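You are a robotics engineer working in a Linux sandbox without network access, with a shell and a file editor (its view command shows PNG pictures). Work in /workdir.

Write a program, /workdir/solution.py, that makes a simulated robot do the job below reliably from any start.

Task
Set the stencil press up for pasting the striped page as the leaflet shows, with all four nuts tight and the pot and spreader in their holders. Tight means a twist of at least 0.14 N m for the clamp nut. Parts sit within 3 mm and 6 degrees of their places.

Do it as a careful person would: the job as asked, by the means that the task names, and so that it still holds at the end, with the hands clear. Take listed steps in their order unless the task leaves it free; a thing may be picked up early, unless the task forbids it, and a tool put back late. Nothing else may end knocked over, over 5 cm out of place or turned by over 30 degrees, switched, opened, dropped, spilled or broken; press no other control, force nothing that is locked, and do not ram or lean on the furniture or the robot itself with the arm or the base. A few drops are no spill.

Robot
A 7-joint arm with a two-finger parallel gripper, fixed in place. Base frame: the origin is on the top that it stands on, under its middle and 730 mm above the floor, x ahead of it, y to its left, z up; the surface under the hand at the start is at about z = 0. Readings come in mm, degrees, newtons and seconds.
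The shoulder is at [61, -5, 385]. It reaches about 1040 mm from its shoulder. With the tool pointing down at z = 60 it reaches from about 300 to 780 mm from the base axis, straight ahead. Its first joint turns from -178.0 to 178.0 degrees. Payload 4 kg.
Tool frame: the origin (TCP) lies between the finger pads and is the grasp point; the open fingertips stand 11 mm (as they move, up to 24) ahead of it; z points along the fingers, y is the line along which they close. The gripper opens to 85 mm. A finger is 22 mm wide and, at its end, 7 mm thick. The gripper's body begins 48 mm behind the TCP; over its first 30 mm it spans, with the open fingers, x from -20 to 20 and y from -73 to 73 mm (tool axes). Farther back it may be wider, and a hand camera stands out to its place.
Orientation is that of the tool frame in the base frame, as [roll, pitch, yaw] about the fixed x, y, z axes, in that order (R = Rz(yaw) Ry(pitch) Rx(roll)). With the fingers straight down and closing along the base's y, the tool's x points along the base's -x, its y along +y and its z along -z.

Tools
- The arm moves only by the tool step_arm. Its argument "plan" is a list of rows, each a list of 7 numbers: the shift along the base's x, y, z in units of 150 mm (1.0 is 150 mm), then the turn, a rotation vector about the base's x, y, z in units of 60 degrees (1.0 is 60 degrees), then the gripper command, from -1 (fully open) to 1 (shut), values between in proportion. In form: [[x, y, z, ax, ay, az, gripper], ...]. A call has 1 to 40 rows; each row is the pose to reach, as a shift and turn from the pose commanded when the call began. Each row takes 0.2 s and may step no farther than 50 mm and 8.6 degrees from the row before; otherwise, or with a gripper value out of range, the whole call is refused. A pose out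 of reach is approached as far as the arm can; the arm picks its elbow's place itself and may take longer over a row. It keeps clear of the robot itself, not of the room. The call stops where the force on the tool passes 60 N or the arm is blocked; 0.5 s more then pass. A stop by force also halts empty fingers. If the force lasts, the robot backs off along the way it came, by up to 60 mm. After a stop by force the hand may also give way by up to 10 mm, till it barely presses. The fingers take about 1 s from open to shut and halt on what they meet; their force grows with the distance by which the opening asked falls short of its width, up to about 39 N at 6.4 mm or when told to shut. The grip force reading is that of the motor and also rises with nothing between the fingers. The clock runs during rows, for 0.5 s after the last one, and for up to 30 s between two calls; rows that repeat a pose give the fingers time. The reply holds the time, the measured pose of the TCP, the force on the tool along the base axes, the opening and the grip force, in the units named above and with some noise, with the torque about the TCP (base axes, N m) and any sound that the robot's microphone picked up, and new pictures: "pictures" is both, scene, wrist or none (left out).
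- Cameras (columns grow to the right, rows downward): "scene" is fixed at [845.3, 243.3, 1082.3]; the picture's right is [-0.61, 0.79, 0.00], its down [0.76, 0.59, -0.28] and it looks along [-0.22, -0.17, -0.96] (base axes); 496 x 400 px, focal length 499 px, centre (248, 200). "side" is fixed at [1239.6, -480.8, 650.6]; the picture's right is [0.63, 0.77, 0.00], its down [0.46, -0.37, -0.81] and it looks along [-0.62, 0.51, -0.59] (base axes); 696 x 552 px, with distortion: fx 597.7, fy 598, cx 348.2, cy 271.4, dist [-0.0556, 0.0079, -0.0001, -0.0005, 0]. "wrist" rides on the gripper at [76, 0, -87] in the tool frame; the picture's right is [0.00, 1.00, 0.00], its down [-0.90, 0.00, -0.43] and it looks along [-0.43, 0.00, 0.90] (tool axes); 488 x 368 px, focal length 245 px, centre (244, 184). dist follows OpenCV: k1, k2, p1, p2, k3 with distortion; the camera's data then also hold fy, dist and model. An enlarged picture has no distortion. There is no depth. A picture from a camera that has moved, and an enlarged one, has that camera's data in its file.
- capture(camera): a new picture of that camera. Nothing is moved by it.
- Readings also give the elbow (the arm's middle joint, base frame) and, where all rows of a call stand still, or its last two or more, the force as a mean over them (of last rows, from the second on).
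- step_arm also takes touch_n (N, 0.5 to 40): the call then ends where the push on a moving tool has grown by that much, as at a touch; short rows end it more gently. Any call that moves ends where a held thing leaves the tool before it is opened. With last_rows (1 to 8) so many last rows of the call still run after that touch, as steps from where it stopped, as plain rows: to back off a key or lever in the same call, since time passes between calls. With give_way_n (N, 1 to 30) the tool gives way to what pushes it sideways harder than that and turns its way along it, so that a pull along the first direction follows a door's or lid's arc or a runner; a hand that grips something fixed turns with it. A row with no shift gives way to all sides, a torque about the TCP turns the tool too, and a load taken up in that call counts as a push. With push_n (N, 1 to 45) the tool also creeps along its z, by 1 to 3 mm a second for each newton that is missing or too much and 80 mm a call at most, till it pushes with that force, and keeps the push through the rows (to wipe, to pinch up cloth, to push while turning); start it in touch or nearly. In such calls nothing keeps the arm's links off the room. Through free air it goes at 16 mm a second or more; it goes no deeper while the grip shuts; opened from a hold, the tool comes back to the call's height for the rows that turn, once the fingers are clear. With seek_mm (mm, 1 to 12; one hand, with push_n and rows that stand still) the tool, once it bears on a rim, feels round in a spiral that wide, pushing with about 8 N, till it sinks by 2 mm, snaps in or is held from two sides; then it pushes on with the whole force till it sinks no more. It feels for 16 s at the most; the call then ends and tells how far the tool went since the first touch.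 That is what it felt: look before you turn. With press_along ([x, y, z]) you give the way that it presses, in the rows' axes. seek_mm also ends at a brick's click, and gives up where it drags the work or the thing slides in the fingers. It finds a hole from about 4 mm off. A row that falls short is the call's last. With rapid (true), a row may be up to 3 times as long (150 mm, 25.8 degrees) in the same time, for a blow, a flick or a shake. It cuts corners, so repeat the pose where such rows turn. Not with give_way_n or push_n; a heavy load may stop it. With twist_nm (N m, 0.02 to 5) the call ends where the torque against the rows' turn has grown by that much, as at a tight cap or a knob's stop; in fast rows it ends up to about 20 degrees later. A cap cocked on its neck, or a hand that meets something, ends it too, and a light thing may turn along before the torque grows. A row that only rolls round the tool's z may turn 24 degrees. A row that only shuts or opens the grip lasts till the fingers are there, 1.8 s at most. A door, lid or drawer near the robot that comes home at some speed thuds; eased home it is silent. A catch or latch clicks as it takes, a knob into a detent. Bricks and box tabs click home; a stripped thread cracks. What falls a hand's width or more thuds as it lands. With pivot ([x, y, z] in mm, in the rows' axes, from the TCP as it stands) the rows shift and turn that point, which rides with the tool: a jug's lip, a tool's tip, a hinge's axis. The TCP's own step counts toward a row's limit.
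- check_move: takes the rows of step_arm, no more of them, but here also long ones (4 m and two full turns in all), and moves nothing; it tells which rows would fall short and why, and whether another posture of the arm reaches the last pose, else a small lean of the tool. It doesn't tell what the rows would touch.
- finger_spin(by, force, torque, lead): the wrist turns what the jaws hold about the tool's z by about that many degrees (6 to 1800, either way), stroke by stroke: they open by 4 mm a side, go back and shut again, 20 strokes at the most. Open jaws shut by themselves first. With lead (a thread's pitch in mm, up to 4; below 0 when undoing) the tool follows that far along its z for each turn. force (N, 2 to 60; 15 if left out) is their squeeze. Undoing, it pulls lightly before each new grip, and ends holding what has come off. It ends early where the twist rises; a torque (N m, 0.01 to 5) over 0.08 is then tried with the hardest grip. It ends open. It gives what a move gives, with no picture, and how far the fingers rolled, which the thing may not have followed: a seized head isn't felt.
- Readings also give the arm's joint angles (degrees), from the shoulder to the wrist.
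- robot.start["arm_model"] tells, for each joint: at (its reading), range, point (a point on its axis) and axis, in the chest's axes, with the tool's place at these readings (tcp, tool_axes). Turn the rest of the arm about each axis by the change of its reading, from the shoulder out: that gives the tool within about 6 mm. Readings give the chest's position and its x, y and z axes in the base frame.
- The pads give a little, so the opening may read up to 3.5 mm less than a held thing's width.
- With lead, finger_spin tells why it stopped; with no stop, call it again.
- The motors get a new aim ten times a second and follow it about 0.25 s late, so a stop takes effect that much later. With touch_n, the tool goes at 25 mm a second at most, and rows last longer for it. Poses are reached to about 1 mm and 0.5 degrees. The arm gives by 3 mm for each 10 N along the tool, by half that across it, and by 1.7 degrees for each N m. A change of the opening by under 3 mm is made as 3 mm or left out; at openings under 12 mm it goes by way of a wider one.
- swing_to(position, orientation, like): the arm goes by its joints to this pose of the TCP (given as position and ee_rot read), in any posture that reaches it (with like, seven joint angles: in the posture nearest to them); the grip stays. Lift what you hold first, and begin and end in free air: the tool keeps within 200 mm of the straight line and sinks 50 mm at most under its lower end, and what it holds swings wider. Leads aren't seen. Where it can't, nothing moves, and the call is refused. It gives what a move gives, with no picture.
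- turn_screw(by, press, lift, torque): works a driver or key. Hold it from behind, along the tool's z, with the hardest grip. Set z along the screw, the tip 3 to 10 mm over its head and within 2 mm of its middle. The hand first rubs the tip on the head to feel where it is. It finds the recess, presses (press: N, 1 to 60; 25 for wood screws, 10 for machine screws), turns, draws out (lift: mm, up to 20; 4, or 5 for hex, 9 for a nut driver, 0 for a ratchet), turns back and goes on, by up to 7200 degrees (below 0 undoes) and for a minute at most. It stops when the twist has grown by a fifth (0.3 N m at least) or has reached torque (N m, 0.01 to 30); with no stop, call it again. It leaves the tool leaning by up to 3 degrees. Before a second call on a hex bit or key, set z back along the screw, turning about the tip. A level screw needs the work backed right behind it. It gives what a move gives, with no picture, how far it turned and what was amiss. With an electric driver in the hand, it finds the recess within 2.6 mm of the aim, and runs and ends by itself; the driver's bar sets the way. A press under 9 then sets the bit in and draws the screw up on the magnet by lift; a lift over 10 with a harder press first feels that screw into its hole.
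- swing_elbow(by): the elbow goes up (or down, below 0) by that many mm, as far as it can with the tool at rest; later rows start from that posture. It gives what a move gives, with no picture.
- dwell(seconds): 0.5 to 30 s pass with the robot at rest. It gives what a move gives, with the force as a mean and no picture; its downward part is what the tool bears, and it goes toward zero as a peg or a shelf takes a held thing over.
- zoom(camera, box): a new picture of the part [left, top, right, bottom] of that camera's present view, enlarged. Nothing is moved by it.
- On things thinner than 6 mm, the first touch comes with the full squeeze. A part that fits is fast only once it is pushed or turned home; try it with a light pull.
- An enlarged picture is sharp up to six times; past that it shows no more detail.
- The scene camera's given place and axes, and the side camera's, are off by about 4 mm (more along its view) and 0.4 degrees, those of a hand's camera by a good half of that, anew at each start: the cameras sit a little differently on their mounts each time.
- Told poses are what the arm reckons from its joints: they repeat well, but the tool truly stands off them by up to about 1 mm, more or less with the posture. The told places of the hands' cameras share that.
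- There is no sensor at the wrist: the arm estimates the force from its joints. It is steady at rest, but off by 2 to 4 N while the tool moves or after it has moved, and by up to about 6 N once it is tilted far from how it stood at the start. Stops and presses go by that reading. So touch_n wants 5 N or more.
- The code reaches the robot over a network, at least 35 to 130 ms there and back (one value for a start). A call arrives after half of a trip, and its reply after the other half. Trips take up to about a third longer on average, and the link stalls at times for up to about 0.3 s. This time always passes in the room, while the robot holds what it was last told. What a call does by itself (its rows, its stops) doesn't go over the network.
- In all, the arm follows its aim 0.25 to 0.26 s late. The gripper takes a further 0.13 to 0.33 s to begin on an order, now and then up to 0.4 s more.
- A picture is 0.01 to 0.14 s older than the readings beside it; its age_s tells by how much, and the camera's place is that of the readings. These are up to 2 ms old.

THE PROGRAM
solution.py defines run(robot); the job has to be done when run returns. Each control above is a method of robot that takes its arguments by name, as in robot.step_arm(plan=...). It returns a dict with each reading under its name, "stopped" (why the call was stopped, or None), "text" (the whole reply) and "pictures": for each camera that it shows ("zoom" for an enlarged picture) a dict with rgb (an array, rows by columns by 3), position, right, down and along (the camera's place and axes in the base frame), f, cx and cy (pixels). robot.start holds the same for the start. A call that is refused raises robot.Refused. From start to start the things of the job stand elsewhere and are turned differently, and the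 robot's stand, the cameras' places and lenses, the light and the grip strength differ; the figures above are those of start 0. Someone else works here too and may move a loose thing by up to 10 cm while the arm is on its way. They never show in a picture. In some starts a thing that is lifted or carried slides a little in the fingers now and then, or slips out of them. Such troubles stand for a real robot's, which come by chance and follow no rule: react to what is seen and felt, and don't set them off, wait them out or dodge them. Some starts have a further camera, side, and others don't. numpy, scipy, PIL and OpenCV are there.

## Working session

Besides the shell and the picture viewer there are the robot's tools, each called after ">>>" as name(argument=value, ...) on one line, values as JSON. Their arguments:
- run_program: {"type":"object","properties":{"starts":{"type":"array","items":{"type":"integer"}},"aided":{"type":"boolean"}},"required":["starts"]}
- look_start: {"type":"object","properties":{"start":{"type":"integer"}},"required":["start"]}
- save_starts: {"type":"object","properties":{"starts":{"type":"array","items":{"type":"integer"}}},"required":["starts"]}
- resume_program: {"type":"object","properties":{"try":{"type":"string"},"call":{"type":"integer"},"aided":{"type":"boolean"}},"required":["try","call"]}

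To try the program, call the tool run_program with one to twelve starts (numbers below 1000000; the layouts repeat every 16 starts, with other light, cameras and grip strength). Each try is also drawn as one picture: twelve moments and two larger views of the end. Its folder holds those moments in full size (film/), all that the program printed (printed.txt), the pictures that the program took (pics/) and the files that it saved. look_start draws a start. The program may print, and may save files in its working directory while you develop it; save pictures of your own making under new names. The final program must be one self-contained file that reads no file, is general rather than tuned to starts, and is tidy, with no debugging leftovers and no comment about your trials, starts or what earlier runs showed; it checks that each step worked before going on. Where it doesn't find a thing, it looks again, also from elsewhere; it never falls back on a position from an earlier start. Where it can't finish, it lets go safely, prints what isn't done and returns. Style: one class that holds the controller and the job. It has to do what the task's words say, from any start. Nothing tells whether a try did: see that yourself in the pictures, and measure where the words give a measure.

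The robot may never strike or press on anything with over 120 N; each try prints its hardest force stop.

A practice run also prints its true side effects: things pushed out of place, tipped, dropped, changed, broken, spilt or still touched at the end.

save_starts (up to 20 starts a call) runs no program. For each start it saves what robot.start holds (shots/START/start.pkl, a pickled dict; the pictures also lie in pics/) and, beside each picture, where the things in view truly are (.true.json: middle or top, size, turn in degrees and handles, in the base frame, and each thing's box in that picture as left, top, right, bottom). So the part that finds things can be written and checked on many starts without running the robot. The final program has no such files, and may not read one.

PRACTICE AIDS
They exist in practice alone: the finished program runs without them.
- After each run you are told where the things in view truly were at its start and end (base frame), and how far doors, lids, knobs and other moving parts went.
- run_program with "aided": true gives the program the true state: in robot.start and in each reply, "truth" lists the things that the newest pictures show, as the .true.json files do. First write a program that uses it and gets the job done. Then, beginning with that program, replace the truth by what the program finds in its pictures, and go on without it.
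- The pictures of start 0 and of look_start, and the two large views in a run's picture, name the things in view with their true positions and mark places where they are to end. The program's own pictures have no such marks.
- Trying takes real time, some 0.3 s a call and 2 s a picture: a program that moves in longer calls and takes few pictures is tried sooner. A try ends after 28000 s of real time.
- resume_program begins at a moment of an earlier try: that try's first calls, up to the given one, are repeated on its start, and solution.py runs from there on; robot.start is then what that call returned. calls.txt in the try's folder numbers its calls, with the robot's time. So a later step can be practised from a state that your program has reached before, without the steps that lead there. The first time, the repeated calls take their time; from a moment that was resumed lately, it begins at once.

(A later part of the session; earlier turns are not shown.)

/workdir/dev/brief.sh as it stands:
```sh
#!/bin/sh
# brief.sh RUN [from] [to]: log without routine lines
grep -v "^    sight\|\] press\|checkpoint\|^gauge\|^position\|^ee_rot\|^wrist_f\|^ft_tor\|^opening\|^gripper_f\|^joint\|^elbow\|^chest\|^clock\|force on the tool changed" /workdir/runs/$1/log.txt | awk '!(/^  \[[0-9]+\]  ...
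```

```bash
cd /workdir; grep -h "TRUTH\|^press" runs/018_start{6,3,10}/log.txt | cut -c1-150; dev/brief.sh 018_start1 | grep -v "^ elbow" | sed -n '14,110p'
```

```text
press [{'centre': [470.0, 4.0, 28.0], 'yaw': 135.0, 'tilt': 0, 'foot_top_z': [8.0, 47.0]}]
TRUTH 698.2 [{'centre': [441.0, 111.0, 63.0], 'yaw': -67.0, 'tilt': 0, 'foot_top_z': [11.0, 115.0]}]
TRUTH 700.1 [{'centre': [441.0, 111.0, 63.0], 'yaw': -67.0, 'tilt': 0, 'foot_top_z': [11.0, 115.0]}]
TRUTH 702.8 [{'centre': [441.0, 111.0, 63.0], 'yaw': -67.0, 'tilt': 0, 'foot_top_z': [11.0, 115.0]}]
TRUTH 707.4 [{'centre': [441.0, 111.0, 63.0], 'yaw': -67.0, 'tilt': 0, 'foot_top_z': [11.0, 115.0]}]
TRUTH 716.1 [{'centre': [441.0, 111.0, 63.0], 'yaw': -67.0, 'tilt': 0, 'foot_top_z': [11.0, 115.0]}]
TRUTH 724.7 [{'centre': [441.0, 111.0, 63.0], 'yaw': -67.0, 'tilt': 0, 'foot_top_z': [11.0, 115.0]}]
press [{'centre': [484.0, 370.0, 28.0], 'yaw': 90.0, 'tilt': 0, 'foot_top_z': [8.0, 47.0]}]
TRUTH 272.2 [{'centre': [539.0, 467.0, 63.0], 'yaw': 104.0, 'tilt': 0, 'foot_top_z': [11.0, 115.0]}]
TRUTH 274.1 [{'centre': [539.0, 467.0, 63.0], 'yaw': 104.0, 'tilt': 0, 'foot_top_z': [11.0, 115.0]}]
TRUTH 276.8 [{'centre': [539.0, 467.0, 63.0], 'yaw': 104.0, 'tilt': 0, 'foot_top_z': [11.0, 115.0]}]
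TRUTH 281.4 [{'centre': [539.0, 467.0, 63.0], 'yaw': 104.0, 'tilt': 0, 'foot_top_z': [11.0, 115.0]}]
TRUTH 290.1 [{'centre': [539.0, 467.0, 63.0], 'yaw': 104.0, 'tilt': 0, 'foot_top_z': [11.0, 115.0]}]
TRUTH 298.8 [{'centre': [539.0, 467.0, 63.0], 'yaw': 104.0, 'tilt': 0, 'foot_top_z': [11.0, 115.0]}]
press [{'centre': [485.0, 370.0, 28.0], 'yaw': 90.0, 'tilt': 0, 'foot_top_z': [8.0, 47.0]}]
TRUTH 196.1 [{'centre': [540.0, 468.0, 63.0], 'yaw': 66.0, 'tilt': 0, 'foot_top_z': [11.0, 115.0]}]
TRUTH 197.9 [{'centre': [540.0, 468.0, 63.0], 'yaw': 66.0, 'tilt': 0, 'foot_top_z': [11.0, 115.0]}]
TRUTH 200.5 [{'centre': [540.0, 468.0, 63.0], 'yaw': 66.0, 'tilt': 0, 'foot_top_z': [11.0, 115.0]}]
TRUTH 205.1 [{'centre': [540.0, 468.0, 63.0], 'yaw': 66.0, 'tilt': 0, 'foot_top_z': [11.0, 115.0]}]
TRUTH 213.8 [{'centre': [540.0, 468.0, 63.0], 'yaw': 66.0, 'tilt': 0, 'foot_top_z': [11.0, 115.0]}]
TRUTH 222.4 [{'centre': [540.0, 468.0, 63.0], 'yaw': 66.0, 'tilt': 0, 'foot_top_z': [11.0, 115.0]}]
 [45] pin 0.57 [ 43.27 231.06 7. ] z[ 0.11 -0.99 -0. ] yaw 6.7
 [47] pin 0.81 [ 43.91 231.27 6.99] z[ 0.08 -1. -0. ] yaw -175.5
== page [-35. 1.] t=71.1
MOVE page t=71.1 cost 0.4 stage False from tilt 0 post [-17. 69. 57. 0. 54. -28.] to tilt 0 post [-10. 52. 105. -0. 24. -35.] grip [ -0. -77. 30.07]
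 [48] page 0.97 [-234.69 -38.99 7.99] z[-0. -0. 1.] yaw 0.0
MOVE page t=74.5 cost 0.4 stage False from tilt 0 post [-17. 69. 57. 0. 54. -28.] to tilt 0 post [-10. 52. 105. -0. 24. -35.] grip [ -0. -77. 30.07]
 [49] page 0.95 [-234.77 -38.93 7.99] z[-0. -0. 1.] yaw 0.1
 gripped t=82.4 op 13.9 gf 42.9 
 [50] page 0.90 [-34.76 1.09 63.95] z[ 0.01 -0. 1. ] yaw 0.5 inhand d [-0.2 -0.14 -0.2 ] [-0.09 0.51 -0.31]
 [51] page 0.93 [-35.27 0.11 25.73] z[0. 0.01 1. ] yaw -0.2 inhand d [ 0.05 -0.12 -0.05] [0.17 0.06 0.14]
 lined up t=91.3 op 13.9 gf 43.2 off [-0.24 0.39 4.67]
 lowered t=93.1 op 13.9 gf 41.8 off [-0.24 -0.11 0.27]
 [52] page 0.97 [-35.29 0.65 18.45] z[-0. -0. 1.] yaw -0.1
== pin [-77. 78.] t=96.6
MOVE pin t=96.6 cost 1.1 stage False from tilt 0 post [-28. 57. 92. 0. 31. -17.] to tilt 0 post [-12. 53. 97. -0. 29. -17.] grip [ 0. -0. 20.07]
 [53] pin 0.89 [-151.68 187.75 15. ] z[-0. -0. 1.] yaw 4.4
MOVE pin t=99.3 cost 1.1 stage False from tilt 0 post [-27. 57. 93. 0. 31. -13.] to tilt 0 post [-12. 53. 97. -0. 29. -17.] grip [ 0. -0. 20.07]
 [54] pin 0.82 [-151.73 187.6 15. ] z[-0. -0. 1.] yaw 2.8
 gripped t=107.3 op 13.5 gf 42.4 
 [56] pin 0.85 [-76.5 78.09 79.44] z[-0.05 -0.01 1. ] yaw -165.4 inhand d [ 0.16 -0.27 -0.01] [-0.01 -2.48 -0.01]
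 [58] pin 0.88 [-76.34 77.2 40.93] z[-0. -0.01 1. ] yaw -165.4 inhand d [-0.01 0.03 0.13] [ 0.03 -0.09 -0. ]
 lined up t=116.5 op 13.5 gf 42.8 off [ 0.01 -0.43 10.69]
 lowered t=118.8 op 13.5 gf 42.6 touch off [ 0.71 -0.33 5.99]
mean force: [-0.46, -0.41, 7.31]
the tool went since the first touch: [0.5, -0.5, -0.3]
 sought t=136.4 op 13.5 gf 42.2 off [ 0.51 -0.73 0.29]
 [60] pin 0.93 [-76.69 77.45 26.52] z[0.02 0. 1. ] yaw -163.3
== pin [ 7. 78.] t=139.6
MOVE pin t=139.6 cost 55.0 stage True [-200. 20. 15.] z[-1. 0. -0.] yaw 42.0 from tilt 11 post [-13. 51. 131. 10. -0. 62.] to tilt 10 post [-17. 74. 46. -6. 68. -31.] grip [ 0. -0. 23.07]
 STRAIGHTEN [-13.8, 40.9, -0.6, 131.8, 52.5, 13.9, 10.6]
 [61] pin 0.90 [ 44.02 231.65 6.99] z[ 0.09 -1. -0. ] yaw -175.1
MOVE pin t=157.6 cost 54.9 stage True [340. -80. 15.] z[-0. -1. -0.] yaw 42.0 from tilt 11 post [-13. 51. 131. 10. -1. 63.] to tilt 10 post [ 45. 55. 100. -0. 35. -0.] grip [ 0. -0. 23.07]
 [62] pin 0.83 [ 43.84 231.69 7. ] z[ 0.08 -1. -0. ] yaw -175.6
 gripped t=173.4 op 13.5 gf 43.1 
 [64] pin 0.89 [340.95 -79.9 71.08] z[ 0.01 -1. 0.04] yaw -85.5 inhand d [-0.27 -0.37 -0.19] [-0.07 2.04 -0.4 ]
 put down t=184.5 op 13.5 gf 43.1 
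 [65] pin 0.90 [338.2 -80.22 15. ] z[ 0.02 -1. -0. ] yaw 1.8
MOVE pin t=187.9 cost 54.1 stage True [200. -80. 15.] z[-0. -1. -0.] yaw 42.0 from tilt 0 post [ 45. 51. 111. -0. 17. 1.] to tilt 0 post [ 27. 52. 107. 0. 20. 18.] grip [-0. -0. 23.07]
 [66] pin 0.88 [338.39 -80.54 15. ] z[ 0.02 -1. -0. ] yaw 1.4
MOVE pin t=197.2 cost 54.1 stage True [200. -80. 15.] z[-0. -1. -0.] yaw 42.0 from tilt 0 post [ 45. 51. 111. -0. 17. 1.] to tilt 0 post [ 27. 52. 107. 0. 20. 18.] grip [-0. -0. 23.07]
 [67] pin 0.83 [338.35 -80.61 15. ] z[ 0.02 -1. -0. ] yaw 1.3
 gripped t=211.8 op 13.5 gf 43.1 
 [69] pin 0.86 [199.43 -79.84 70.83] z[-0.01 -1. 0.01] yaw -102.0 inhand d [-0.25 -0.4 -0.15] [ 0. 0.33 -0.1 ]
 put down t=220.5 op 13.5 gf 43.2 
 [70] pin 0.84 [200.05 -80.67 15. ] z[ 0. -1. -0.] yaw 0.7
MOVE pin t=223.5 cost 54.0 stage True [200. -80. 15.] z[-0. -1. -0.] yaw 42.0 from tilt 0 post [ 27. 52. 107. -0. 21. 18.] to tilt 0 post [ 27. 52. 107. 0. 20. 18.] grip [-0. -0. 23.07]
 [71] pin 0.87 [199.82 -80.5 15. ] z[ 0. -1. -0.] yaw 2.2
MOVE pin t=232.6 cost 54.0 stage True [200. -80. 15.] z[-0. -1. -0.] yaw 42.0 from tilt 0 post [ 27. 52. 107. -0. 21. 18.] to tilt 0 post [ 27. 52. 107. 0. 20. 18.] grip [-0. -0. 23.07]
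 [72] pin 0.90 [199.87 -80.36 15. ] z[ 0. -1. -0.] yaw 3.5
 gripped t=246.7 op 13.5 gf 42.7 
 [74] pin 0.89 [200.37 -79.88 71.24] z[-0. -1. 0.02] yaw -79.1 inhand d [-0.17 -0.35 -0. ] [0.02 1.38 0.22]
 put down t=255.2 op 13.5 gf 42.4 
 [75] pin 0.85 [199.44 -80.5 15. ] z[ 0.01 -1. -0. ] yaw 1.1
MOVE pin t=258.5 cost 54.0 stage True [200. -80. 15.] z[-0. -1. -0.] yaw 42.0 from tilt 0 post [ 27. 52. 107. -0. 21. 18.] to tilt 0 post [ 27. 52. 107. 0. 20. 18.] grip [-0. -0. 23.07]
 [76] pin 0.84 [199.53 -80.41 15. ] z[ 0. -1. -0.] yaw 81.4
MOVE pin t=267.5 cost 54.0 stage True [200. -80. 15.] z[-0. -1. -0.] yaw 42.0 from tilt 0 post [ 27. 52. 107. 0. 21. 18.] to tilt 0 post [ 27. 52. 107. 0. 20. 18.] grip [-0. -0. 23.07]
 [77] pin 0.90 [199.76 -80.43 15.25] z[ 0. -1. 0.04] yaw -90.8
 gripped t=283.4 op 13.5 gf 42.8 
 [79] pin 0.85 [200.3 -80.24 70.19] z[-0.01 -1. 0.03] yaw -86.7 inhand d [ 0.3 -0.34 0.33] [0.02 2.06 0.53]
 put down t=291.6 op 13.5 gf 42.6 
 [80] pin 0.88 [199.88 -80.65 15. ] z[-0.01 -1. -0. ] yaw 174.4
MOVE pin t=294.8 cost 54.0 stage True [200. -80. 15.] z[-0. -1. -0.] yaw 42.0 from tilt 0 post [ 27. 52. 107. 0. 21. 18.] to tilt 0 post [ 27. 52. 107. 0. 20. 18.] grip [-0. -0. 23.07]
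 [81] pin 0.86 [199.91 -80.59 15. ] z[-0. -1. -0.] yaw 0.4
MOVE pin t=304.2 cost 54.0 stage True [200. -80. 15.] z[-0. -1. -0.] yaw 42.0 from tilt 0 post [ 27. 52. 107. -0. 21. 18.] to tilt 0 post [ 27. 52. 107. 0. 20. 18.] grip [-0. -0. 23.07]
 [82] pin 0.89 [199.88 -81.05 15.29] z[-0.01 -1. 0.04] yaw -85.7
 gripped t=319.0 op 13.5 gf 42.1 
 [84] pin 0.87 [200.48 -80.29 70.76] z[-0. -1. 0.04] yaw -85.8 inhand d [ 0.22 -0.34 0.36] [0.01 2.36 0.16]
 put down t=327.5 op 13.5 gf 43.2 
 [85] pin 0.90 [199.69 -80.39 15. ] z[ 0.01 -1. -0. ] yaw 0.7
MOVE pin t=330.8 cost 54.0 stage True [200. -80. 15.] z[-0. -1. -0.] yaw 42.0 from tilt 0 post [ 27. 52. 107. -0. 21. 19.] to tilt 0 post [ 27. 52. 107. 0. 20. 18.] grip [-0. -0. 23.07]
 [86] pin 0.84 [199.66 -80.7 15. ] z[ 0. -1. -0.] yaw 0.6
MOVE pin t=339.9 cost 54.0 stage True [200. -80. 15.] z[-0. -1. -0.] yaw 42.0 from tilt 0 post [ 27. 52. 107. -0. 21. 18.] to tilt 0 post [ 27. 52. 107. 0. 20. 18.] grip [-0. -0. 23.07]
 [87] pin 0.90 [199.88 -80.39 15. ] z[ 0.01 -1. -0. ] yaw 0.5
 gripped t=355.3 op 13.5 gf 42.5 
 [89] pin 0.87 [200.01 -80.75 71.13] z[-0.01 -1. 0.05] yaw -93.4 inhand d [-0.17 -0.32 0.07] [0.02 2.76 0.37]
 put down t=366.6 op 13.5 gf 42.5 touch 
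 [90] pin 0.91 [199.51 -80.38 15. ] z[-0. -1. -0.] yaw 179.7
MOVE pin t=369.8 cost 54.0 stage True [200. -80. 15.] z[-0. -1. -0.] yaw 42.0 from tilt 0 post [ 27. 52. 107. 0. 20. 18.] to tilt 0 post [ 27. 52. 107. 0. 20. 18.] grip [-0. -0. 23.07]
 [91] pin 0.84 [199.7 -80.24 15. ] z[-0. -1. -0.] yaw 179.8
MOVE pin t=379.4 cost 54.0 stage True [200. -80. 15.] z[-0. -1. -0.] yaw 42.0 from tilt 0 post [ 27. 52. 107. 0. 20. 18.] to tilt 0 post [ 27. 52. 107. 0. 20. 18.] grip [-0. -0. 23.07]
 [92] pin 0.90 [199.55 -80.31 15. ] z[ 0. -1. -0.] yaw 179.9
 gripped t=394.7 op 13.5 gf 42.3 
 [94] pin 0.90 [199.96 -79.52 70.64] z[-0. -1. 0.02] yaw -74.3 inhand d [-0.05 -0.25 -0.05] [0.01 0.93 0.19]
 put down t=404.6 op 13.5 gf 42.4 
 [95] pin 0.85 [199.83 -80.95 15. ] z[-0.01 -1. -0. ] yaw 0.4
MOVE pin t=408.1 cost 54.0 stage True [200. -80. 15.] z[-0. -1. -0.] yaw 42.0 from tilt 0 post [ 27. 52. 107. -0. 21. 18.] to tilt 0 post [ 27. 52. 107. 0. 20. 18.] grip [-0. -0. 23.07]
 [96] pin 0.85 [199.7 -80.73 15. ] z[-0.01 -1. -0. ] yaw 178.5
MOVE pin t=418.0 cost 54.0 stage True [200. -80. 15.] z[-0. -1. -0.] yaw 42.0 from tilt 0 post [ 27. 52. 107. 0. 21. 18.] to tilt 0 post [ 27. 52. 107. 0. 20. 18.] grip [-0. -0. 23.07]
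 [97] pin 0.90 [199.68 -81.16 15.21] z[-0.01 -1. 0.04] yaw -88.5
 gripped t=433.5 op 13.5 gf 43.3 
 [99] pin 0.88 [200.87 -80.41 71.65] z[-0. -1. 0.02] yaw -107.5 inhand d [ 0.22 -0.38 0.06] [-0. 0.97 -0.02]
 put down t=443.6 op 13.5 gf 42.5 
 [100] pin 0.87 [200.1 -80.67 15. ] z[ 0. -1. -0.] yaw 179.4
MOVE pin t=446.6 cost 54.0 stage True [200. -80. 15.] z[-0. -1. -0.] yaw 42.0 from tilt 0 post [ 27. 52. 107. 0. 21. 18.] to tilt 0 post [ 27. 52. 107. 0. 20. 18.] grip [-0. -0. 23.07]
 [101] pin 0.82 [200.04 -80.36 15. ] z[ 0. -1. -0.] yaw 7.2
MOVE pin t=455.9 cost 54.0 stage True [200. -80. 15.] z[-0. -1. -0.] yaw 42.0 from tilt 0 post [ 27. 52. 107. -0. 21. 18.] to tilt 0 post [ 27. 52. 107. 0. 20. 18.] grip [-0. -0. 23.07]
 [102] pin 0.90 [199.85 -80.29 15.08] z[ 0. -1. 0.04] yaw -86.2
```

```bash
cd /workdir && dev/brief.sh 018_start6 | grep -v "^ elbow" | sed -n '/== pin \[ 7/,$p' | cut -c1-175 | head -130
```

```text
== pin [ 7. 78.] t=120.2
MOVE pin t=120.2 cost 76.5 stage True [-200. 20. 14.] z[-0. 0. -1.] yaw 44.9 from tilt 10 post [-23. 52. 120. 9. 12. 66.] to tilt 10 post [-17. 67. 65. -3. 58. -14.] grip [-8.
 [53] pin 0.77 [-55.18 217.61 6. ] z[-0. 0. -1.] yaw 179.1
MOVE pin t=132.1 cost 76.4 stage True [340. -60. 14.] z[-0. 0. -1.] yaw 44.9 from tilt 10 post [-23. 52. 121. 9. 11. 68.] to tilt 10 post [ 52. 52. 111. -1. 26. -7.] grip [-8.
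 [54] pin 0.82 [-55.38 217.63 6. ] z[-0. 0. -1.] yaw -178.4
 gripped t=148.1 op 13.6 gf 33.6 
 [56] pin 0.92 [340.09 -60.42 69.58] z[ 0. 0.03 -1. ] yaw 89.8 inhand d [-0.29 -0.05 -0.07] [-0.03 -1.9 -0. ]
 put down t=158.8 op 13.6 gf 34.2 
 [57] pin 0.88 [339.65 -60.77 14.36] z[-0.01 0.05 -1. ] yaw 90.8
MOVE pin t=162.0 cost 64.1 stage True [-200. 20. 15.] z[-1. 0. 0.] yaw 130.1 from tilt 42 post [62. 70. 76. 12. 75. 18.] to tilt 50 post [ 5. 67. 119. 39. -37. -52.] grip [ 4.
 [58] pin 0.85 [338.79 -60.12 14.44] z[-0.05 0.08 -1. ] yaw 91.0
MOVE pin t=176.2 cost 64.2 stage True [-200. 20. 15.] z[-1. 0. 0.] yaw 130.1 from tilt 45 post [62. 72. 73. 14. 78. 18.] to tilt 50 post [ 5. 67. 119. 39. -37. -52.] grip [ 4.
 [59] pin 0.86 [338.05 -58.24 13.98] z[-0. 0. -1.] yaw 90.5
 gripped t=197.2 op 13.6 gf 34.0 
 [61] pin 0.81 [-201.03 19.74 74.66] z[-1. -0. -0.] yaw 44.3 inhand d [1.48 0.01 0.41] [-0.13 0.11 0.11]
 put down t=219.9 op 13.6 gf 33.2 touch 
 [62] pin 0.02 [-200.6 17.63 15. ] z[-1. -0. 0.] yaw 90.5
 ANEW t 223.0
 [64] bar 0.95 [-235.06 95.3 14. ] z[ 0. -0. 1.] yaw 90.0
 [68] pin 0.71 [-206.15 17.7 23. ] z[ 0. -0. 1.] yaw -7.4
 [70] pin 0.82 [-214.18 17.42 23. ] z[ 0. -0. 1.] yaw -4.2
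MOVE pin t=245.3 cost 1.4 stage False from tilt 0 post [-16. 61. 79. 0. 41. -33.] to tilt 0 post [ -8. 47. 125. -0. 8. -37.] grip [ 0. -0. 20.07]
 [71] pin 0.79 [-215.06 19.32 23. ] z[ 0. -0. 1.] yaw -7.9
MOVE pin t=250.3 cost 1.4 stage False from tilt 0 post [-16. 61. 79. 0. 41. -21.] to tilt 0 post [ -8. 47. 125. -0. 8. -37.] grip [ 0. -0. 20.07]
 [72] pin 0.72 [-215.63 18.5 23. ] z[ 0. -0. 1.] yaw 1.7
MOVE pin t=255.3 cost 1.4 stage False from tilt 0 post [-16. 61. 79. 0. 41. -12.] to tilt 0 post [ -8. 47. 125. -0. 8. -22.] grip [ 0. -0. 20.07]
 [73] pin 0.78 [-214.77 18.25 23. ] z[ 0. -0. 1.] yaw -4.1
MOVE pin t=257.1 cost 1.4 stage False from tilt 0 post [-16. 61. 79. 0. 41. -3.] to tilt 0 post [ -8. 47. 125. -0. 8. -22.] grip [ 0. -0. 20.07]
 [74] pin 0.70 [-215.26 17.42 23. ] z[ 0. -0. 1.] yaw -16.0
MOVE pin t=262.0 cost 1.4 stage False from tilt 0 post [-16. 61. 78. 0. 41. 0.] to tilt 0 post [ -8. 47. 125. -0. 8. -7.] grip [ 0. -0. 20.07]
 [75] pin 0.78 [-214.51 17.44 23. ] z[ 0. -0. 1.] yaw -17.1
MOVE pin t=265.3 cost 1.4 stage False from tilt 0 post [-16. 61. 79. 0. 41. -1.] to tilt 0 post [ -8. 47. 125. -0. 8. -7.] grip [ 0. -0. 20.07]
 [76] pin 0.67 [-215.1 17.15 23. ] z[ 0. -0. 1.] yaw -20.3
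 gripped t=273.0 op 6.1 gf 31.9 
 ANEW t 275.9
 [78] bar 0.95 [-235.1 95.17 14. ] z[ 0. -0. 1.] yaw 90.0
 [82] pin 0.72 [-211.56 18.21 14. ] z[-0. 0. -1.] yaw 178.7
 [84] pin 0.81 [-214.3 16.62 23. ] z[ 0. -0. 1.] yaw 0.8
MOVE pin t=302.1 cost 1.5 stage False from tilt 0 post [-16. 61. 79. 0. 41. -73.] to tilt 0 post [ -8. 47. 125. -0. 8. -37.] grip [ 0. -0. 20.07]
 [85] pin 0.79 [-213.68 20.95 23. ] z[ 0. -0. 1.] yaw 13.3
MOVE pin t=305.8 cost 1.5 stage False from tilt 0 post [-17. 60. 79. 0. 40. -75.] to tilt 0 post [ -8. 47. 125. -0. 8. -52.] grip [ 0. -0. 20.07]
 [86] pin 0.70 [-214.18 21.58 23. ] z[ 0. -0. 1.] yaw 12.9
 gripped t=313.8 op 6.1 gf 32.2 
 ANEW t 316.9
 [88] bar 0.95 [-235.05 95.27 14. ] z[ 0. -0. 1.] yaw 90.0
 [92] pin 0.70 [-212.32 17.81 14. ] z[-0. 0. -1.] yaw 178.4
 [94] pin 0.79 [-214.86 16.17 23. ] z[ 0. -0. 1.] yaw 13.0
MOVE pin t=338.3 cost 1.7 stage False from tilt 0 post [-16. 61. 78. 0. 41. 59.] to tilt 0 post [ -8. 47. 125. -0. 8. -37.] grip [ 0. -0. 20.07]
 STRAIGHTEN [-43.7, 88.1, -86.6, 73.5, -91.2, -90.8, 175.1]
 [95] pin 0.80 [-211.89 14.55 23. ] z[ 0. -0. 1.] yaw 3.6
MOVE pin t=359.9 cost 1.5 stage False from tilt 0 post [-16. 61. 79. -0. 41. 65.] to tilt 0 post [ -8. 47. 125. -0. 8. 53.] grip [ 0. -0. 20.07]
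 [96] pin 0.72 [-211.26 13.55 23. ] z[ 0. -0. 1.] yaw 2.3
 gripped t=368.2 op 6.1 gf 31.9 
 ANEW t 371.2
 [98] bar 0.95 [-234.69 95.14 14. ] z[ 0. -0. 1.] yaw 90.0
 [102] pin 0.66 [-206.64 16.08 23. ] z[ 0. -0. 1.] yaw 4.5
 [104] pin 0.82 [-215.03 16.02 23. ] z[ 0. -0. 1.] yaw -12.8
MOVE pin t=389.5 cost 2.3 stage False from tilt 0 post [-16. 61. 78. 0. 41. 123.] to tilt 0 post [ -8. 47. 125. -0. 8. -7.] grip [ 0. -0. 20.07]
 [105] pin 0.76 [-209.52 16.27 23. ] z[ 0. -0. 1.] yaw -10.9
MOVE pin t=394.2 cost 2.0 stage False from tilt 0 post [-16. 60. 80. 0. 40. 125.] to tilt 0 post [ -8. 47. 125. -0. 8. 53.] grip [ 0. -0. 20.07]
 [106] pin 0.54 [-208.57 15.94 23. ] z[ 0. -0. 1.] yaw -7.4
 ANEW t 399.7
 [108] bar 0.95 [-234.94 95.03 14. ] z[ 0. -0. 1.] yaw 90.0
 [112] pin 0.79 [-212.25 17.36 14. ] z[-0. 0. -1.] yaw 179.1
MOVE pin t=417.4 cost 31.2 stage True [-260. -80. 15.] z[ 0.71 -0.71 -0. ] yaw 130.1 from tilt 50 post [-36. 67. 115. -39. -34. 51.] to tilt 42 post [-30. 82. 42. -50. 53. -78
 [113] pin 0.83 [-212.52 17.63 14. ] z[-0. 0. -1.] yaw 178.8
MOVE pin t=438.8 cost 31.1 stage True [-260. -80. 15.] z[ 0.71 -0.71 -0. ] yaw 130.1 from tilt 50 post [-36. 67. 115. -39. -35. 51.] to tilt 42 post [-30. 82. 42. -50. 53. -78
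 [114] pin 0.81 [-212.36 17.44 14. ] z[-0. 0. -1.] yaw 179.6
 gripped t=460.5 op 13.6 gf 34.0 
 STRAIGHTEN [-36.8, 78.3, -21.0, 44.5, -21.7, 70.6, -44.5]
 [116] pin 0.93 [-259.72 -80.27 76.69] z[ 0.7 -0.71 -0.01] yaw 42.6 inhand d [-0.2 -0.02 -0.5 ] [-0.02 0.51 -0.02]
 put down t=482.8 op 13.6 gf 33.2 touch 
 [117] pin 0.89 [-266.13 -82.83 15.31] z[ 0.53 -0.84 -0.07] yaw 19.9
MOVE pin t=486.5 cost 15.9 stage True [-260. -80. 15.] z[0.71 0.71 0. ] yaw 130.1 from tilt 5 post [ -9. 71. 54. 5. 53. -92.] to tilt 0 post [-11. 71. 52. -0. 57. 11.] grip [ 
 [118] pin 0.79 [-266.17 -82.61 14.73] z[ 0.53 -0.85 -0. ] yaw 31.7
MOVE pin t=499.2 cost 15.8 stage True [-260. -80. 15.] z[0.71 0.71 0. ] yaw 130.1 from tilt 3 post [-11. 70. 55. 0. 52. -92.] to tilt 0 post [-11. 71. 52. -0. 57. 11.] grip [ 
 [119] pin 0.72 [-266.23 -82.79 14.77] z[ 0.53 -0.85 -0. ] yaw 31.7
 gripped t=516.2 op 14.1 gf 33.6 
 [121] pin 0.84 [-260.68 -80.68 70.72] z[ 0.71 0.7 -0.01] yaw 47.5 inhand d [ 0.22 -0.03 -0.21] [0.01 0.6 0.27]
 put down t=529.3 op 14.1 gf 33.6 
 [122] pin 0.82 [-260.49 -80.41 15.36] z[ 0.71 0.7 -0.09] yaw 41.7
MOVE pin t=532.2 cost 15.5 stage True [-260. -80. 15.] z[0.71 0.71 0. ] yaw 130.1 from tilt 5 post [-11. 68. 61. -1. 46. 11.] to tilt 0 post [-11. 71. 52. -0. 57. 11.] grip [ 
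 [123] pin 0.84 [-260.48 -80.91 15.51] z[ 0.71 0.7 -0.08] yaw 38.3
MOVE pin t=542.9 cost 15.5 stage True [-260. -80. 15.] z[0.71 0.71 0. ] yaw 130.1 from tilt 5 post [-11. 68. 61. -0. 46. 10.] to tilt 0 post [-11. 71. 52. -0. 57. 11.] grip [ 
 [124] pin 0.75 [-260.54 -80.58 14.99] z[0.71 0.7 0. ] yaw 135.0
 gripped t=559.5 op 13.6 gf 33.3 
 [126] pin 0.93 [-258.68 -78.67 72.42] z[ 0.71 0.7 -0.03] yaw 49.6 inhand d [-2.04 -0.14 -1.17] [ 0.01 1.9 -0.05]
 put down t=567.7 op 13.6 gf 34.1 
 [127] pin 0.85 [-259.68 -79.34 14.99] z[0.7 0.71 0. ] yaw -51.2
MOVE pin t=571.3 cost 11.5 stage False from tilt 60 post [-19. 74. 110. -21. -60. 21.] to tilt 30 post [-36. 55. 136. -30. -15. -96.] grip [-4. -0. 25.07]
 [128] pin 0.88 [-259.66 -79.77 14.99] z[0.7 0.71 0. ] yaw -44.6
MOVE pin t=586.3 cost 11.7 stage False from tilt 60 post [-19. 74. 110. -20. -60. 21.] to tilt 30 post [-36. 55. 136. -30. -15. -96.] grip [-4. -0. 25.07]
 [129] pin 0.86 [-259.85 -79.81 14.99] z[0.7 0.71 0. ] yaw -44.6
 gripped t=603.7 op 13.6 gf 34.3 
 [131] pin 0.93 [ 6.71 76.57 80.01] z[-0.01 0.03 1. ] yaw 90.5 inhand d [-0.52 0.18 -0.09] [-0.66 -1.8 0.35]
 [133] pin 0.88 [ 6.77 76.69 40.39] z[-0.01 0.01 1. ] yaw 90.5 inhand d [-0.13 -0.03 0.19] [-0.35 -0.35 0.18]
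 lined up t=619.0 op 13.6 gf 33.8 off [-0.28 -0. 11.43]
 lowered t=622.0 op 13.6 gf 33.8 touch off [0.22 0.3 1.83]
 [135] pin 0.90 [ 6.97 77.51 27.4 ] z[-0. 0. 1.] yaw 90.5
== spreader [ 97. -55.] t=625.1
MOVE spreader t=625.1 cost 13.9 stage True [-240. -20. 14.] z[ 0.97 0.26 -0. ] yaw 104.9 from tilt 16 post [ 18. 51. 135. -16. -3. -62.] to tilt 10 post [-16. 73. 50. -3. 67. 
 [136] spreader 0.93 [241.1 5.43 20.26] z[ 1. -0. 0.01] yaw 89.9
MOVE spreader t=637.2 cost 13.6 stage True [-240. -20. 14.] z[ 0.97 0.26 -0. ] yaw 104.9 from tilt 12 post [ 22. 50. 138. -12. -9. -66.] to tilt 10 post [-16. 73. 49. -3. 68. 
 [137] spreader 0.89 [240.3 5.44 21.42] z[ 1. -0. 0.01] yaw 89.9
 gripped t=648.0 op 12.0 gf 33.9 
 STRAIGHTEN [-13.0, 68.0, 11.2, 50.5, -15.8, 72.0, -5.8]
 [138] spreader 0.54 [-241.15 -20.5 64.1 ] z[ 0.96 0.27 -0.11] yaw 105.3 inhand d [ 1.45 -0.08 5.33] [-2.69 6.35 0.09]
 put down t=665.0 op 12.0 gf 33.9 
 [139] spreader 0.60 [-237.22 -17.17 13.69] z[ 0.97 0.25 -0. ] yaw 104.5
MOVE spreader t=668.2 cost 7.6 stage False from tilt 40 post [ -6. 62. 112. 16. -30. -23.] to tilt 50 post [28. 76. 58. 22. 92. 26.] grip [-2.47 -0. 26.38]
 [140] spreader 0.86 [-240.62 -18.02 13.69] z[ 0.97 0.25 -0. ] yaw 104.6
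MOVE spreader t=671.3 cost 7.6 stage False from tilt 50 post [ -4. 67. 115. 22. -47. -27.] to tilt 40 post [27. 68. 71. 17. 78. 24.] grip [-6.71 -0. 23.62]
 [141] spreader 0.75 [-240.8 -18.1 13.69] z[ 0.97 0.25 -0. ] yaw 104.4
 gripped t=680.3 op 12.0 gf 33.9 
 [142] spreader 0.74 [ 96.4 -54.2 104.24] z[ 0.01 -0.01 1. ] yaw 179.7 inhand d [-0.2 -0.12 -0.06] [ 0.07 -0.5 0.33]
 [143] spreader 0.74 [ 96.2 -54.35 81.3 ] z[-0.01 -0.01 1. ] yaw -179.8 inhand d [-0.19 0.13 -0.05] [ 0.31 -0.6 -0.29]
 lined up t=689.7 op 12.0 gf 33.8 off [-0.14 0.77 28.43]
 lowered t=695.3 op 12.0 gf 33.7 off [-0.14 -0.03 -0.17]
 [144] spreader 0.69 [ 96.64 -54.16 50.93] z[-0. 0. 1.] yaw 179.4
press [{'centre': [470.0, 4.0, 28.0], 'yaw': 135.0, 'tilt': 0, 'foot_top_z': [8.0, 47.0]}]
TRUTH 698.2 [{'centre': [441.0, 111.0, 63.0], 'yaw': -67.0, 'tilt': 0, 'foot_top_z': [11.0, 115.0]}]
TRUTH 700.1 [{'centre': [441.0, 111.0, 63.0], 'yaw': -67.0, 'tilt': 0, 'foot_top_z': [11.0, 115.0]}]
TRUTH 702.8 [{'centre': [441.0, 111.0, 63.0], 'yaw': -67.0, 'tilt': 0, 'foot_top_z': [11.0, 115.0]}]
TRUTH 707.4 [{'centre': [441.0, 111.0, 63.0], 'yaw': -67.0, 'tilt': 0, 'foot_top_z': [11.0, 115.0]}]
TRUTH 716.1 [{'centre': [441.0, 111.0, 63.0], 'yaw': -67.0, 'tilt': 0, 'foot_top_z': [11.0, 115.0]}]
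TRUTH 724.7 [{'centre': [441.0, 111.0, 63.0], 'yaw': -67.0, 'tilt': 0, 'foot_top_z': [11.0, 115.0]}]
```

```bash
cd /workdir && dev/brief.sh 018_start3 | grep -v "^ elbow" | sed -n '/== pin/,$p' | cut -c1-175 | head -70
```

```text
== pin [-77. 78.] t=63.0
MOVE pin t=63.0 cost 1.0 stage False from tilt 0 post [51. 73. 46. -0. 61. 30.] to tilt 0 post [ 40. 51. 105. -0. 24. 35.] grip [ 0. -0. 18.07]
 [37] pin 0.89 [159.31 2.28 22.9 ] z[0. 0. 1.] yaw 5.0
MOVE pin t=66.4 cost 1.0 stage False from tilt 0 post [51. 73. 46. -0. 61. 29.] to tilt 0 post [ 40. 51. 105. -0. 24. 35.] grip [ 0. -0. 18.07]
 [38] pin 0.90 [159.82 2.22 22.9 ] z[0. 0. 1.] yaw 7.8
 gripped t=74.1 op 14.1 gf 23.0 
 [40] pin 0.89 [-76.91 78.06 79.25] z[ 0.05 -0.01 1. ] yaw -15.1 inhand d [-0.65 0.09 -0.47] [-0.29 -2.83 -0.01]
 [42] pin 0.87 [-76.74 77.73 40.74] z[0.01 0.01 1. ] yaw -15.1 inhand d [-0.05 0.01 -0.01] [-0.3 -0.27 -0.02]
 lined up t=85.2 op 14.1 gf 22.9 off [-0.76 0.5 11.05]
 lowered t=87.6 op 14.1 gf 23.0 touch off [-0.56 0.1 5.15]
 STOP stopped in row 2: it sank and bears again, or is held from two sides; the commanded pose is now the measured one [1.0, 0.7, 0.3] [-77.03 79.59 47.69] z[ 0.05 -0.02 -1. ]
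mean force: [1.33, 0.64, 7.03]
the tool went since the first touch: [-0.8, 0.6, 0.1]
stopped in row 2: it sank and bears again, or is held from two sides; the commanded pose is now the measured one
 sought t=97.5 op 14.1 gf 22.8 stopped in row 2: it sank and bears agai off [-1.36 0.2 2.05]
 [44] pin 0.94 [-76.65 79.15 26.94] z[-0.01 0. 1. ] yaw -14.3
== pin [ 7. 78.] t=100.2
MOVE pin t=100.2 cost 1.4 stage False from tilt 10 post [ 28. 49. 126. 3. 14. 15.] to tilt 10 post [49. 60. 80. 2. 50. 12.] grip [ 0. 0. 19.07]
 [45] pin 0.88 [-245.49 166.48 22.77] z[0. 0. 1.] yaw -5.7
MOVE pin t=103.2 cost 1.4 stage False from tilt 10 post [ 25. 49. 126. -0. 15. -1.] to tilt 10 post [49. 60. 80. 2. 50. 12.] grip [ 0. 0. 19.07]
 [46] pin 0.88 [-245.78 165.98 23.17] z[ 0.03 -0.04 1. ] yaw 0.3
 [47] pin 0.87 [-245.73 166.03 22.77] z[0. 0. 1.] yaw -1.0
 gripped t=111.2 op 14.1 gf 23.1 
 [49] pin 0.85 [ 7.61 78.5 79.22] z[ 0.07 -0.02 1. ] yaw -30.0 inhand d [-0.29 -0.06 -0.48] [-0.63 -4.18 0.09]
 [51] pin 0.86 [ 6.73 79.26 40.75] z[0.01 0.02 1. ] yaw -29.9 inhand d [ 0.01 -0.15 0.04] [-0.67 0.15 0.06]
 lined up t=121.4 op 14.1 gf 22.5 off [-0.06 -0.44 10.47]
 lowered t=124.4 op 14.1 gf 23.1 touch off [-0.06 -0.14 2.67]
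 [53] pin 0.94 [ 6.92 78.88 27.57] z[-0.01 0. 1. ] yaw -28.9
== spreader [ 97. -55.] t=127.4
MOVE spreader t=127.4 cost 15.2 stage True [-220. -20. 14.] z[-0.87 0.5 0. ] yaw -120.0 from tilt 10 post [ 53. 77. 39. -7. 56. -146.] to tilt 10 post [23. 58. 92. 6. 39. 39.]
 [54] spreader 0.79 [245.13 6.56 15.47] z[ 1. -0. 0.02] yaw 89.9
MOVE spreader t=137.1 cost 15.1 stage True [-220. -20. 14.] z[ 0.5 0.87 -0. ] yaw 150.0 from tilt 7 post [ 55. 78. 37. -0. 58. -145.] to tilt 5 post [ 16. 56. 97. -4. 31. -46.
 [55] spreader 0.74 [248.98 6.31 13.55] z[ 1. 0. -0.] yaw 90.0
MOVE spreader t=145.9 cost 17.4 stage True [-220. -20. 14.] z[ 0.5 0.87 -0. ] yaw 150.0 from tilt 10 post [ 53. 78. 38. -7. 57. -147.] to tilt 10 post [ 13. 57. 92. -7. 38. -4
 [56] spreader 0.81 [245.43 6.51 14.71] z[ 1. -0. 0.02] yaw 89.8
MOVE spreader t=151.0 cost 15.4 stage True [-220. -20. 14.] z[ 0.5 0.87 -0. ] yaw 150.0 from tilt 7 post [ 55. 78. 37. -1. 58. -146.] to tilt 5 post [ 16. 56. 97. -4. 31. -46.
 [57] spreader 0.74 [248.73 6.42 13.55] z[ 1. 0. -0.] yaw 90.0
MOVE spreader t=159.9 cost 17.2 stage True [-220. -20. 14.] z[ 0.5 0.87 -0. ] yaw 150.0 from tilt 10 post [ 53. 78. 38. -7. 56. -147.] to tilt 10 post [ 13. 57. 92. -7. 38. -4
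 [58] spreader 0.81 [247.63 6.73 13.55] z[ 1. 0. -0.] yaw 90.1
MOVE spreader t=165.4 cost 16.4 stage True [-220. -20. 14.] z[ 0.5 0.87 -0. ] yaw 150.0 from tilt 10 post [ 53. 79. 33. -7. 59. -147.] to tilt 10 post [ 14. 57. 94. -7. 36. -4
 [59] spreader 0.72 [249.24 6.76 13.55] z[ 1. 0. -0.] yaw 90.1
 gripped t=176.9 op 30.1 gf 22.5 
 ANEW t 180.3
 [61] stencil 0.95 [270.45 109.4 7.8 ] z[0. 0. 1.] yaw 0.0
 [62] spreader 0.82 [240.52 5.52 15.12] z[0.99 0. 0.11] yaw 89.9
MOVE spreader t=185.9 cost 16.1 stage True [-220. -20. 14.] z[-0.87 -0.5 0. ] yaw -60.0 from tilt 11 post [53. 75. 44. -7. 51. 34.] to tilt 5 post [ 22. 54. 103. 5. 23. -81.] 
 [63] spreader 0.79 [240.52 6.1 16.95] z[1. 0. 0.07] yaw 90.0
MOVE spreader t=193.6 cost 16.0 stage True [-220. -20. 14.] z[ 1. 0. -0.] yaw 90.0 from tilt 9 post [54. 77. 39. -5. 56. 34.] to tilt 5 post [ 15. 54. 103. -5. 22. 74.] grip [
 [64] spreader 0.90 [240.3 6.18 19.02] z[1. 0. 0.04] yaw 90.0
 gripped t=205.5 op 12.0 gf 22.6 
 [65] spreader 0.87 [-220.61 -19.82 69.52] z[1. 0. 0.02] yaw -90.0 inhand d [-0.62 0.11 -0.15] [-1.7 0.02 -0.03]
 put down t=218.3 op 12.0 gf 23.3 
 [66] spreader 0.91 [-220.67 -23.6 13.54] z[ 1. 0.01 -0. ] yaw -89.5
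MOVE spreader t=221.5 cost 9.6 stage False from tilt 40 post [ 39. 70. 75. 37. 56. -117.] to tilt 50 post [ 65. 67. 89. 44. -2. 125.] grip [-2.47 -0. 26.38]
 [67] spreader 0.84 [-221.64 -23.19 13.53] z[1. 0.01 0.06] yaw -89.6
MOVE spreader t=234.3 cost 8.6 stage False from tilt 37 post [ 38. 68. 78. 33. 53. -118.] to tilt 50 post [ 65. 67. 89. 44. -2. 125.] grip [-2.47 -0. 26.38]
 [68] spreader 0.81 [-222.08 -23.63 13.54] z[ 1. 0.01 -0. ] yaw -89.6
 gripped t=242.2 op 12.0 gf 22.8 
 STRAIGHTEN [57.5, 63.1, -13.3, 91.4, 99.3, 56.8, 34.3]
 [69] spreader 0.67 [ 97.54 -54.94 103.13] z[ 0.02 -0.01 1. ] yaw 0.3 inhand d [0.44 0.01 0.09] [ 0.68 0.92 -0.8 ]
 [70] spreader 0.79 [ 96.89 -55.92 82.17] z[-0. -0. 1.] yaw -0.1 inhand d [ 0.11 0.03 -0.02] [-0.1 0.45 0. ]
 lined up t=263.2 op 12.0 gf 22.4 off [-0.16 0.23 28.09]
 lowered t=268.8 op 12.0 gf 22.7 off [0.14 0.53 0.29]
 [71] spreader 0.75 [ 98.17 -55.65 51.51] z[0. 0.01 1. ] yaw -0.2
press [{'centre': [484.0, 370.0, 28.0], 'yaw': 90.0, 'tilt': 0, 'foot_top_z': [8.0, 47.0]}]
TRUTH 272.2 [{'centre': [539.0, 467.0, 63.0], 'yaw': 104.0, 'tilt': 0, 'foot_top_z': [11.0, 115.0]}]
TRUTH 274.1 [{'centre': [539.0, 467.0, 63.0], 'yaw': 104.0, 'tilt': 0, 'foot_top_z': [11.0, 115.0]}]
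TRUTH 276.8 [{'centre': [539.0, 467.0, 63.0], 'yaw': 104.0, 'tilt': 0, 'foot_top_z': [11.0, 115.0]}]
TRUTH 281.4 [{'centre': [539.0, 467.0, 63.0], 'yaw': 104.0, 'tilt': 0, 'foot_top_z': [11.0, 115.0]}]
TRUTH 290.1 [{'centre': [539.0, 467.0, 63.0], 'yaw': 104.0, 'tilt': 0, 'foot_top_z': [11.0, 115.0]}]
```

```bash
cd /workdir && python3 dev/harness.py 018_start6 61,62,68,70,71,76,82,112 4 400; cp tmp/v.png tmp/v1.png; python3 dev/harness.py 018_start3 54,55,59,62,63,64 3 500
```

```text
(no output)
```

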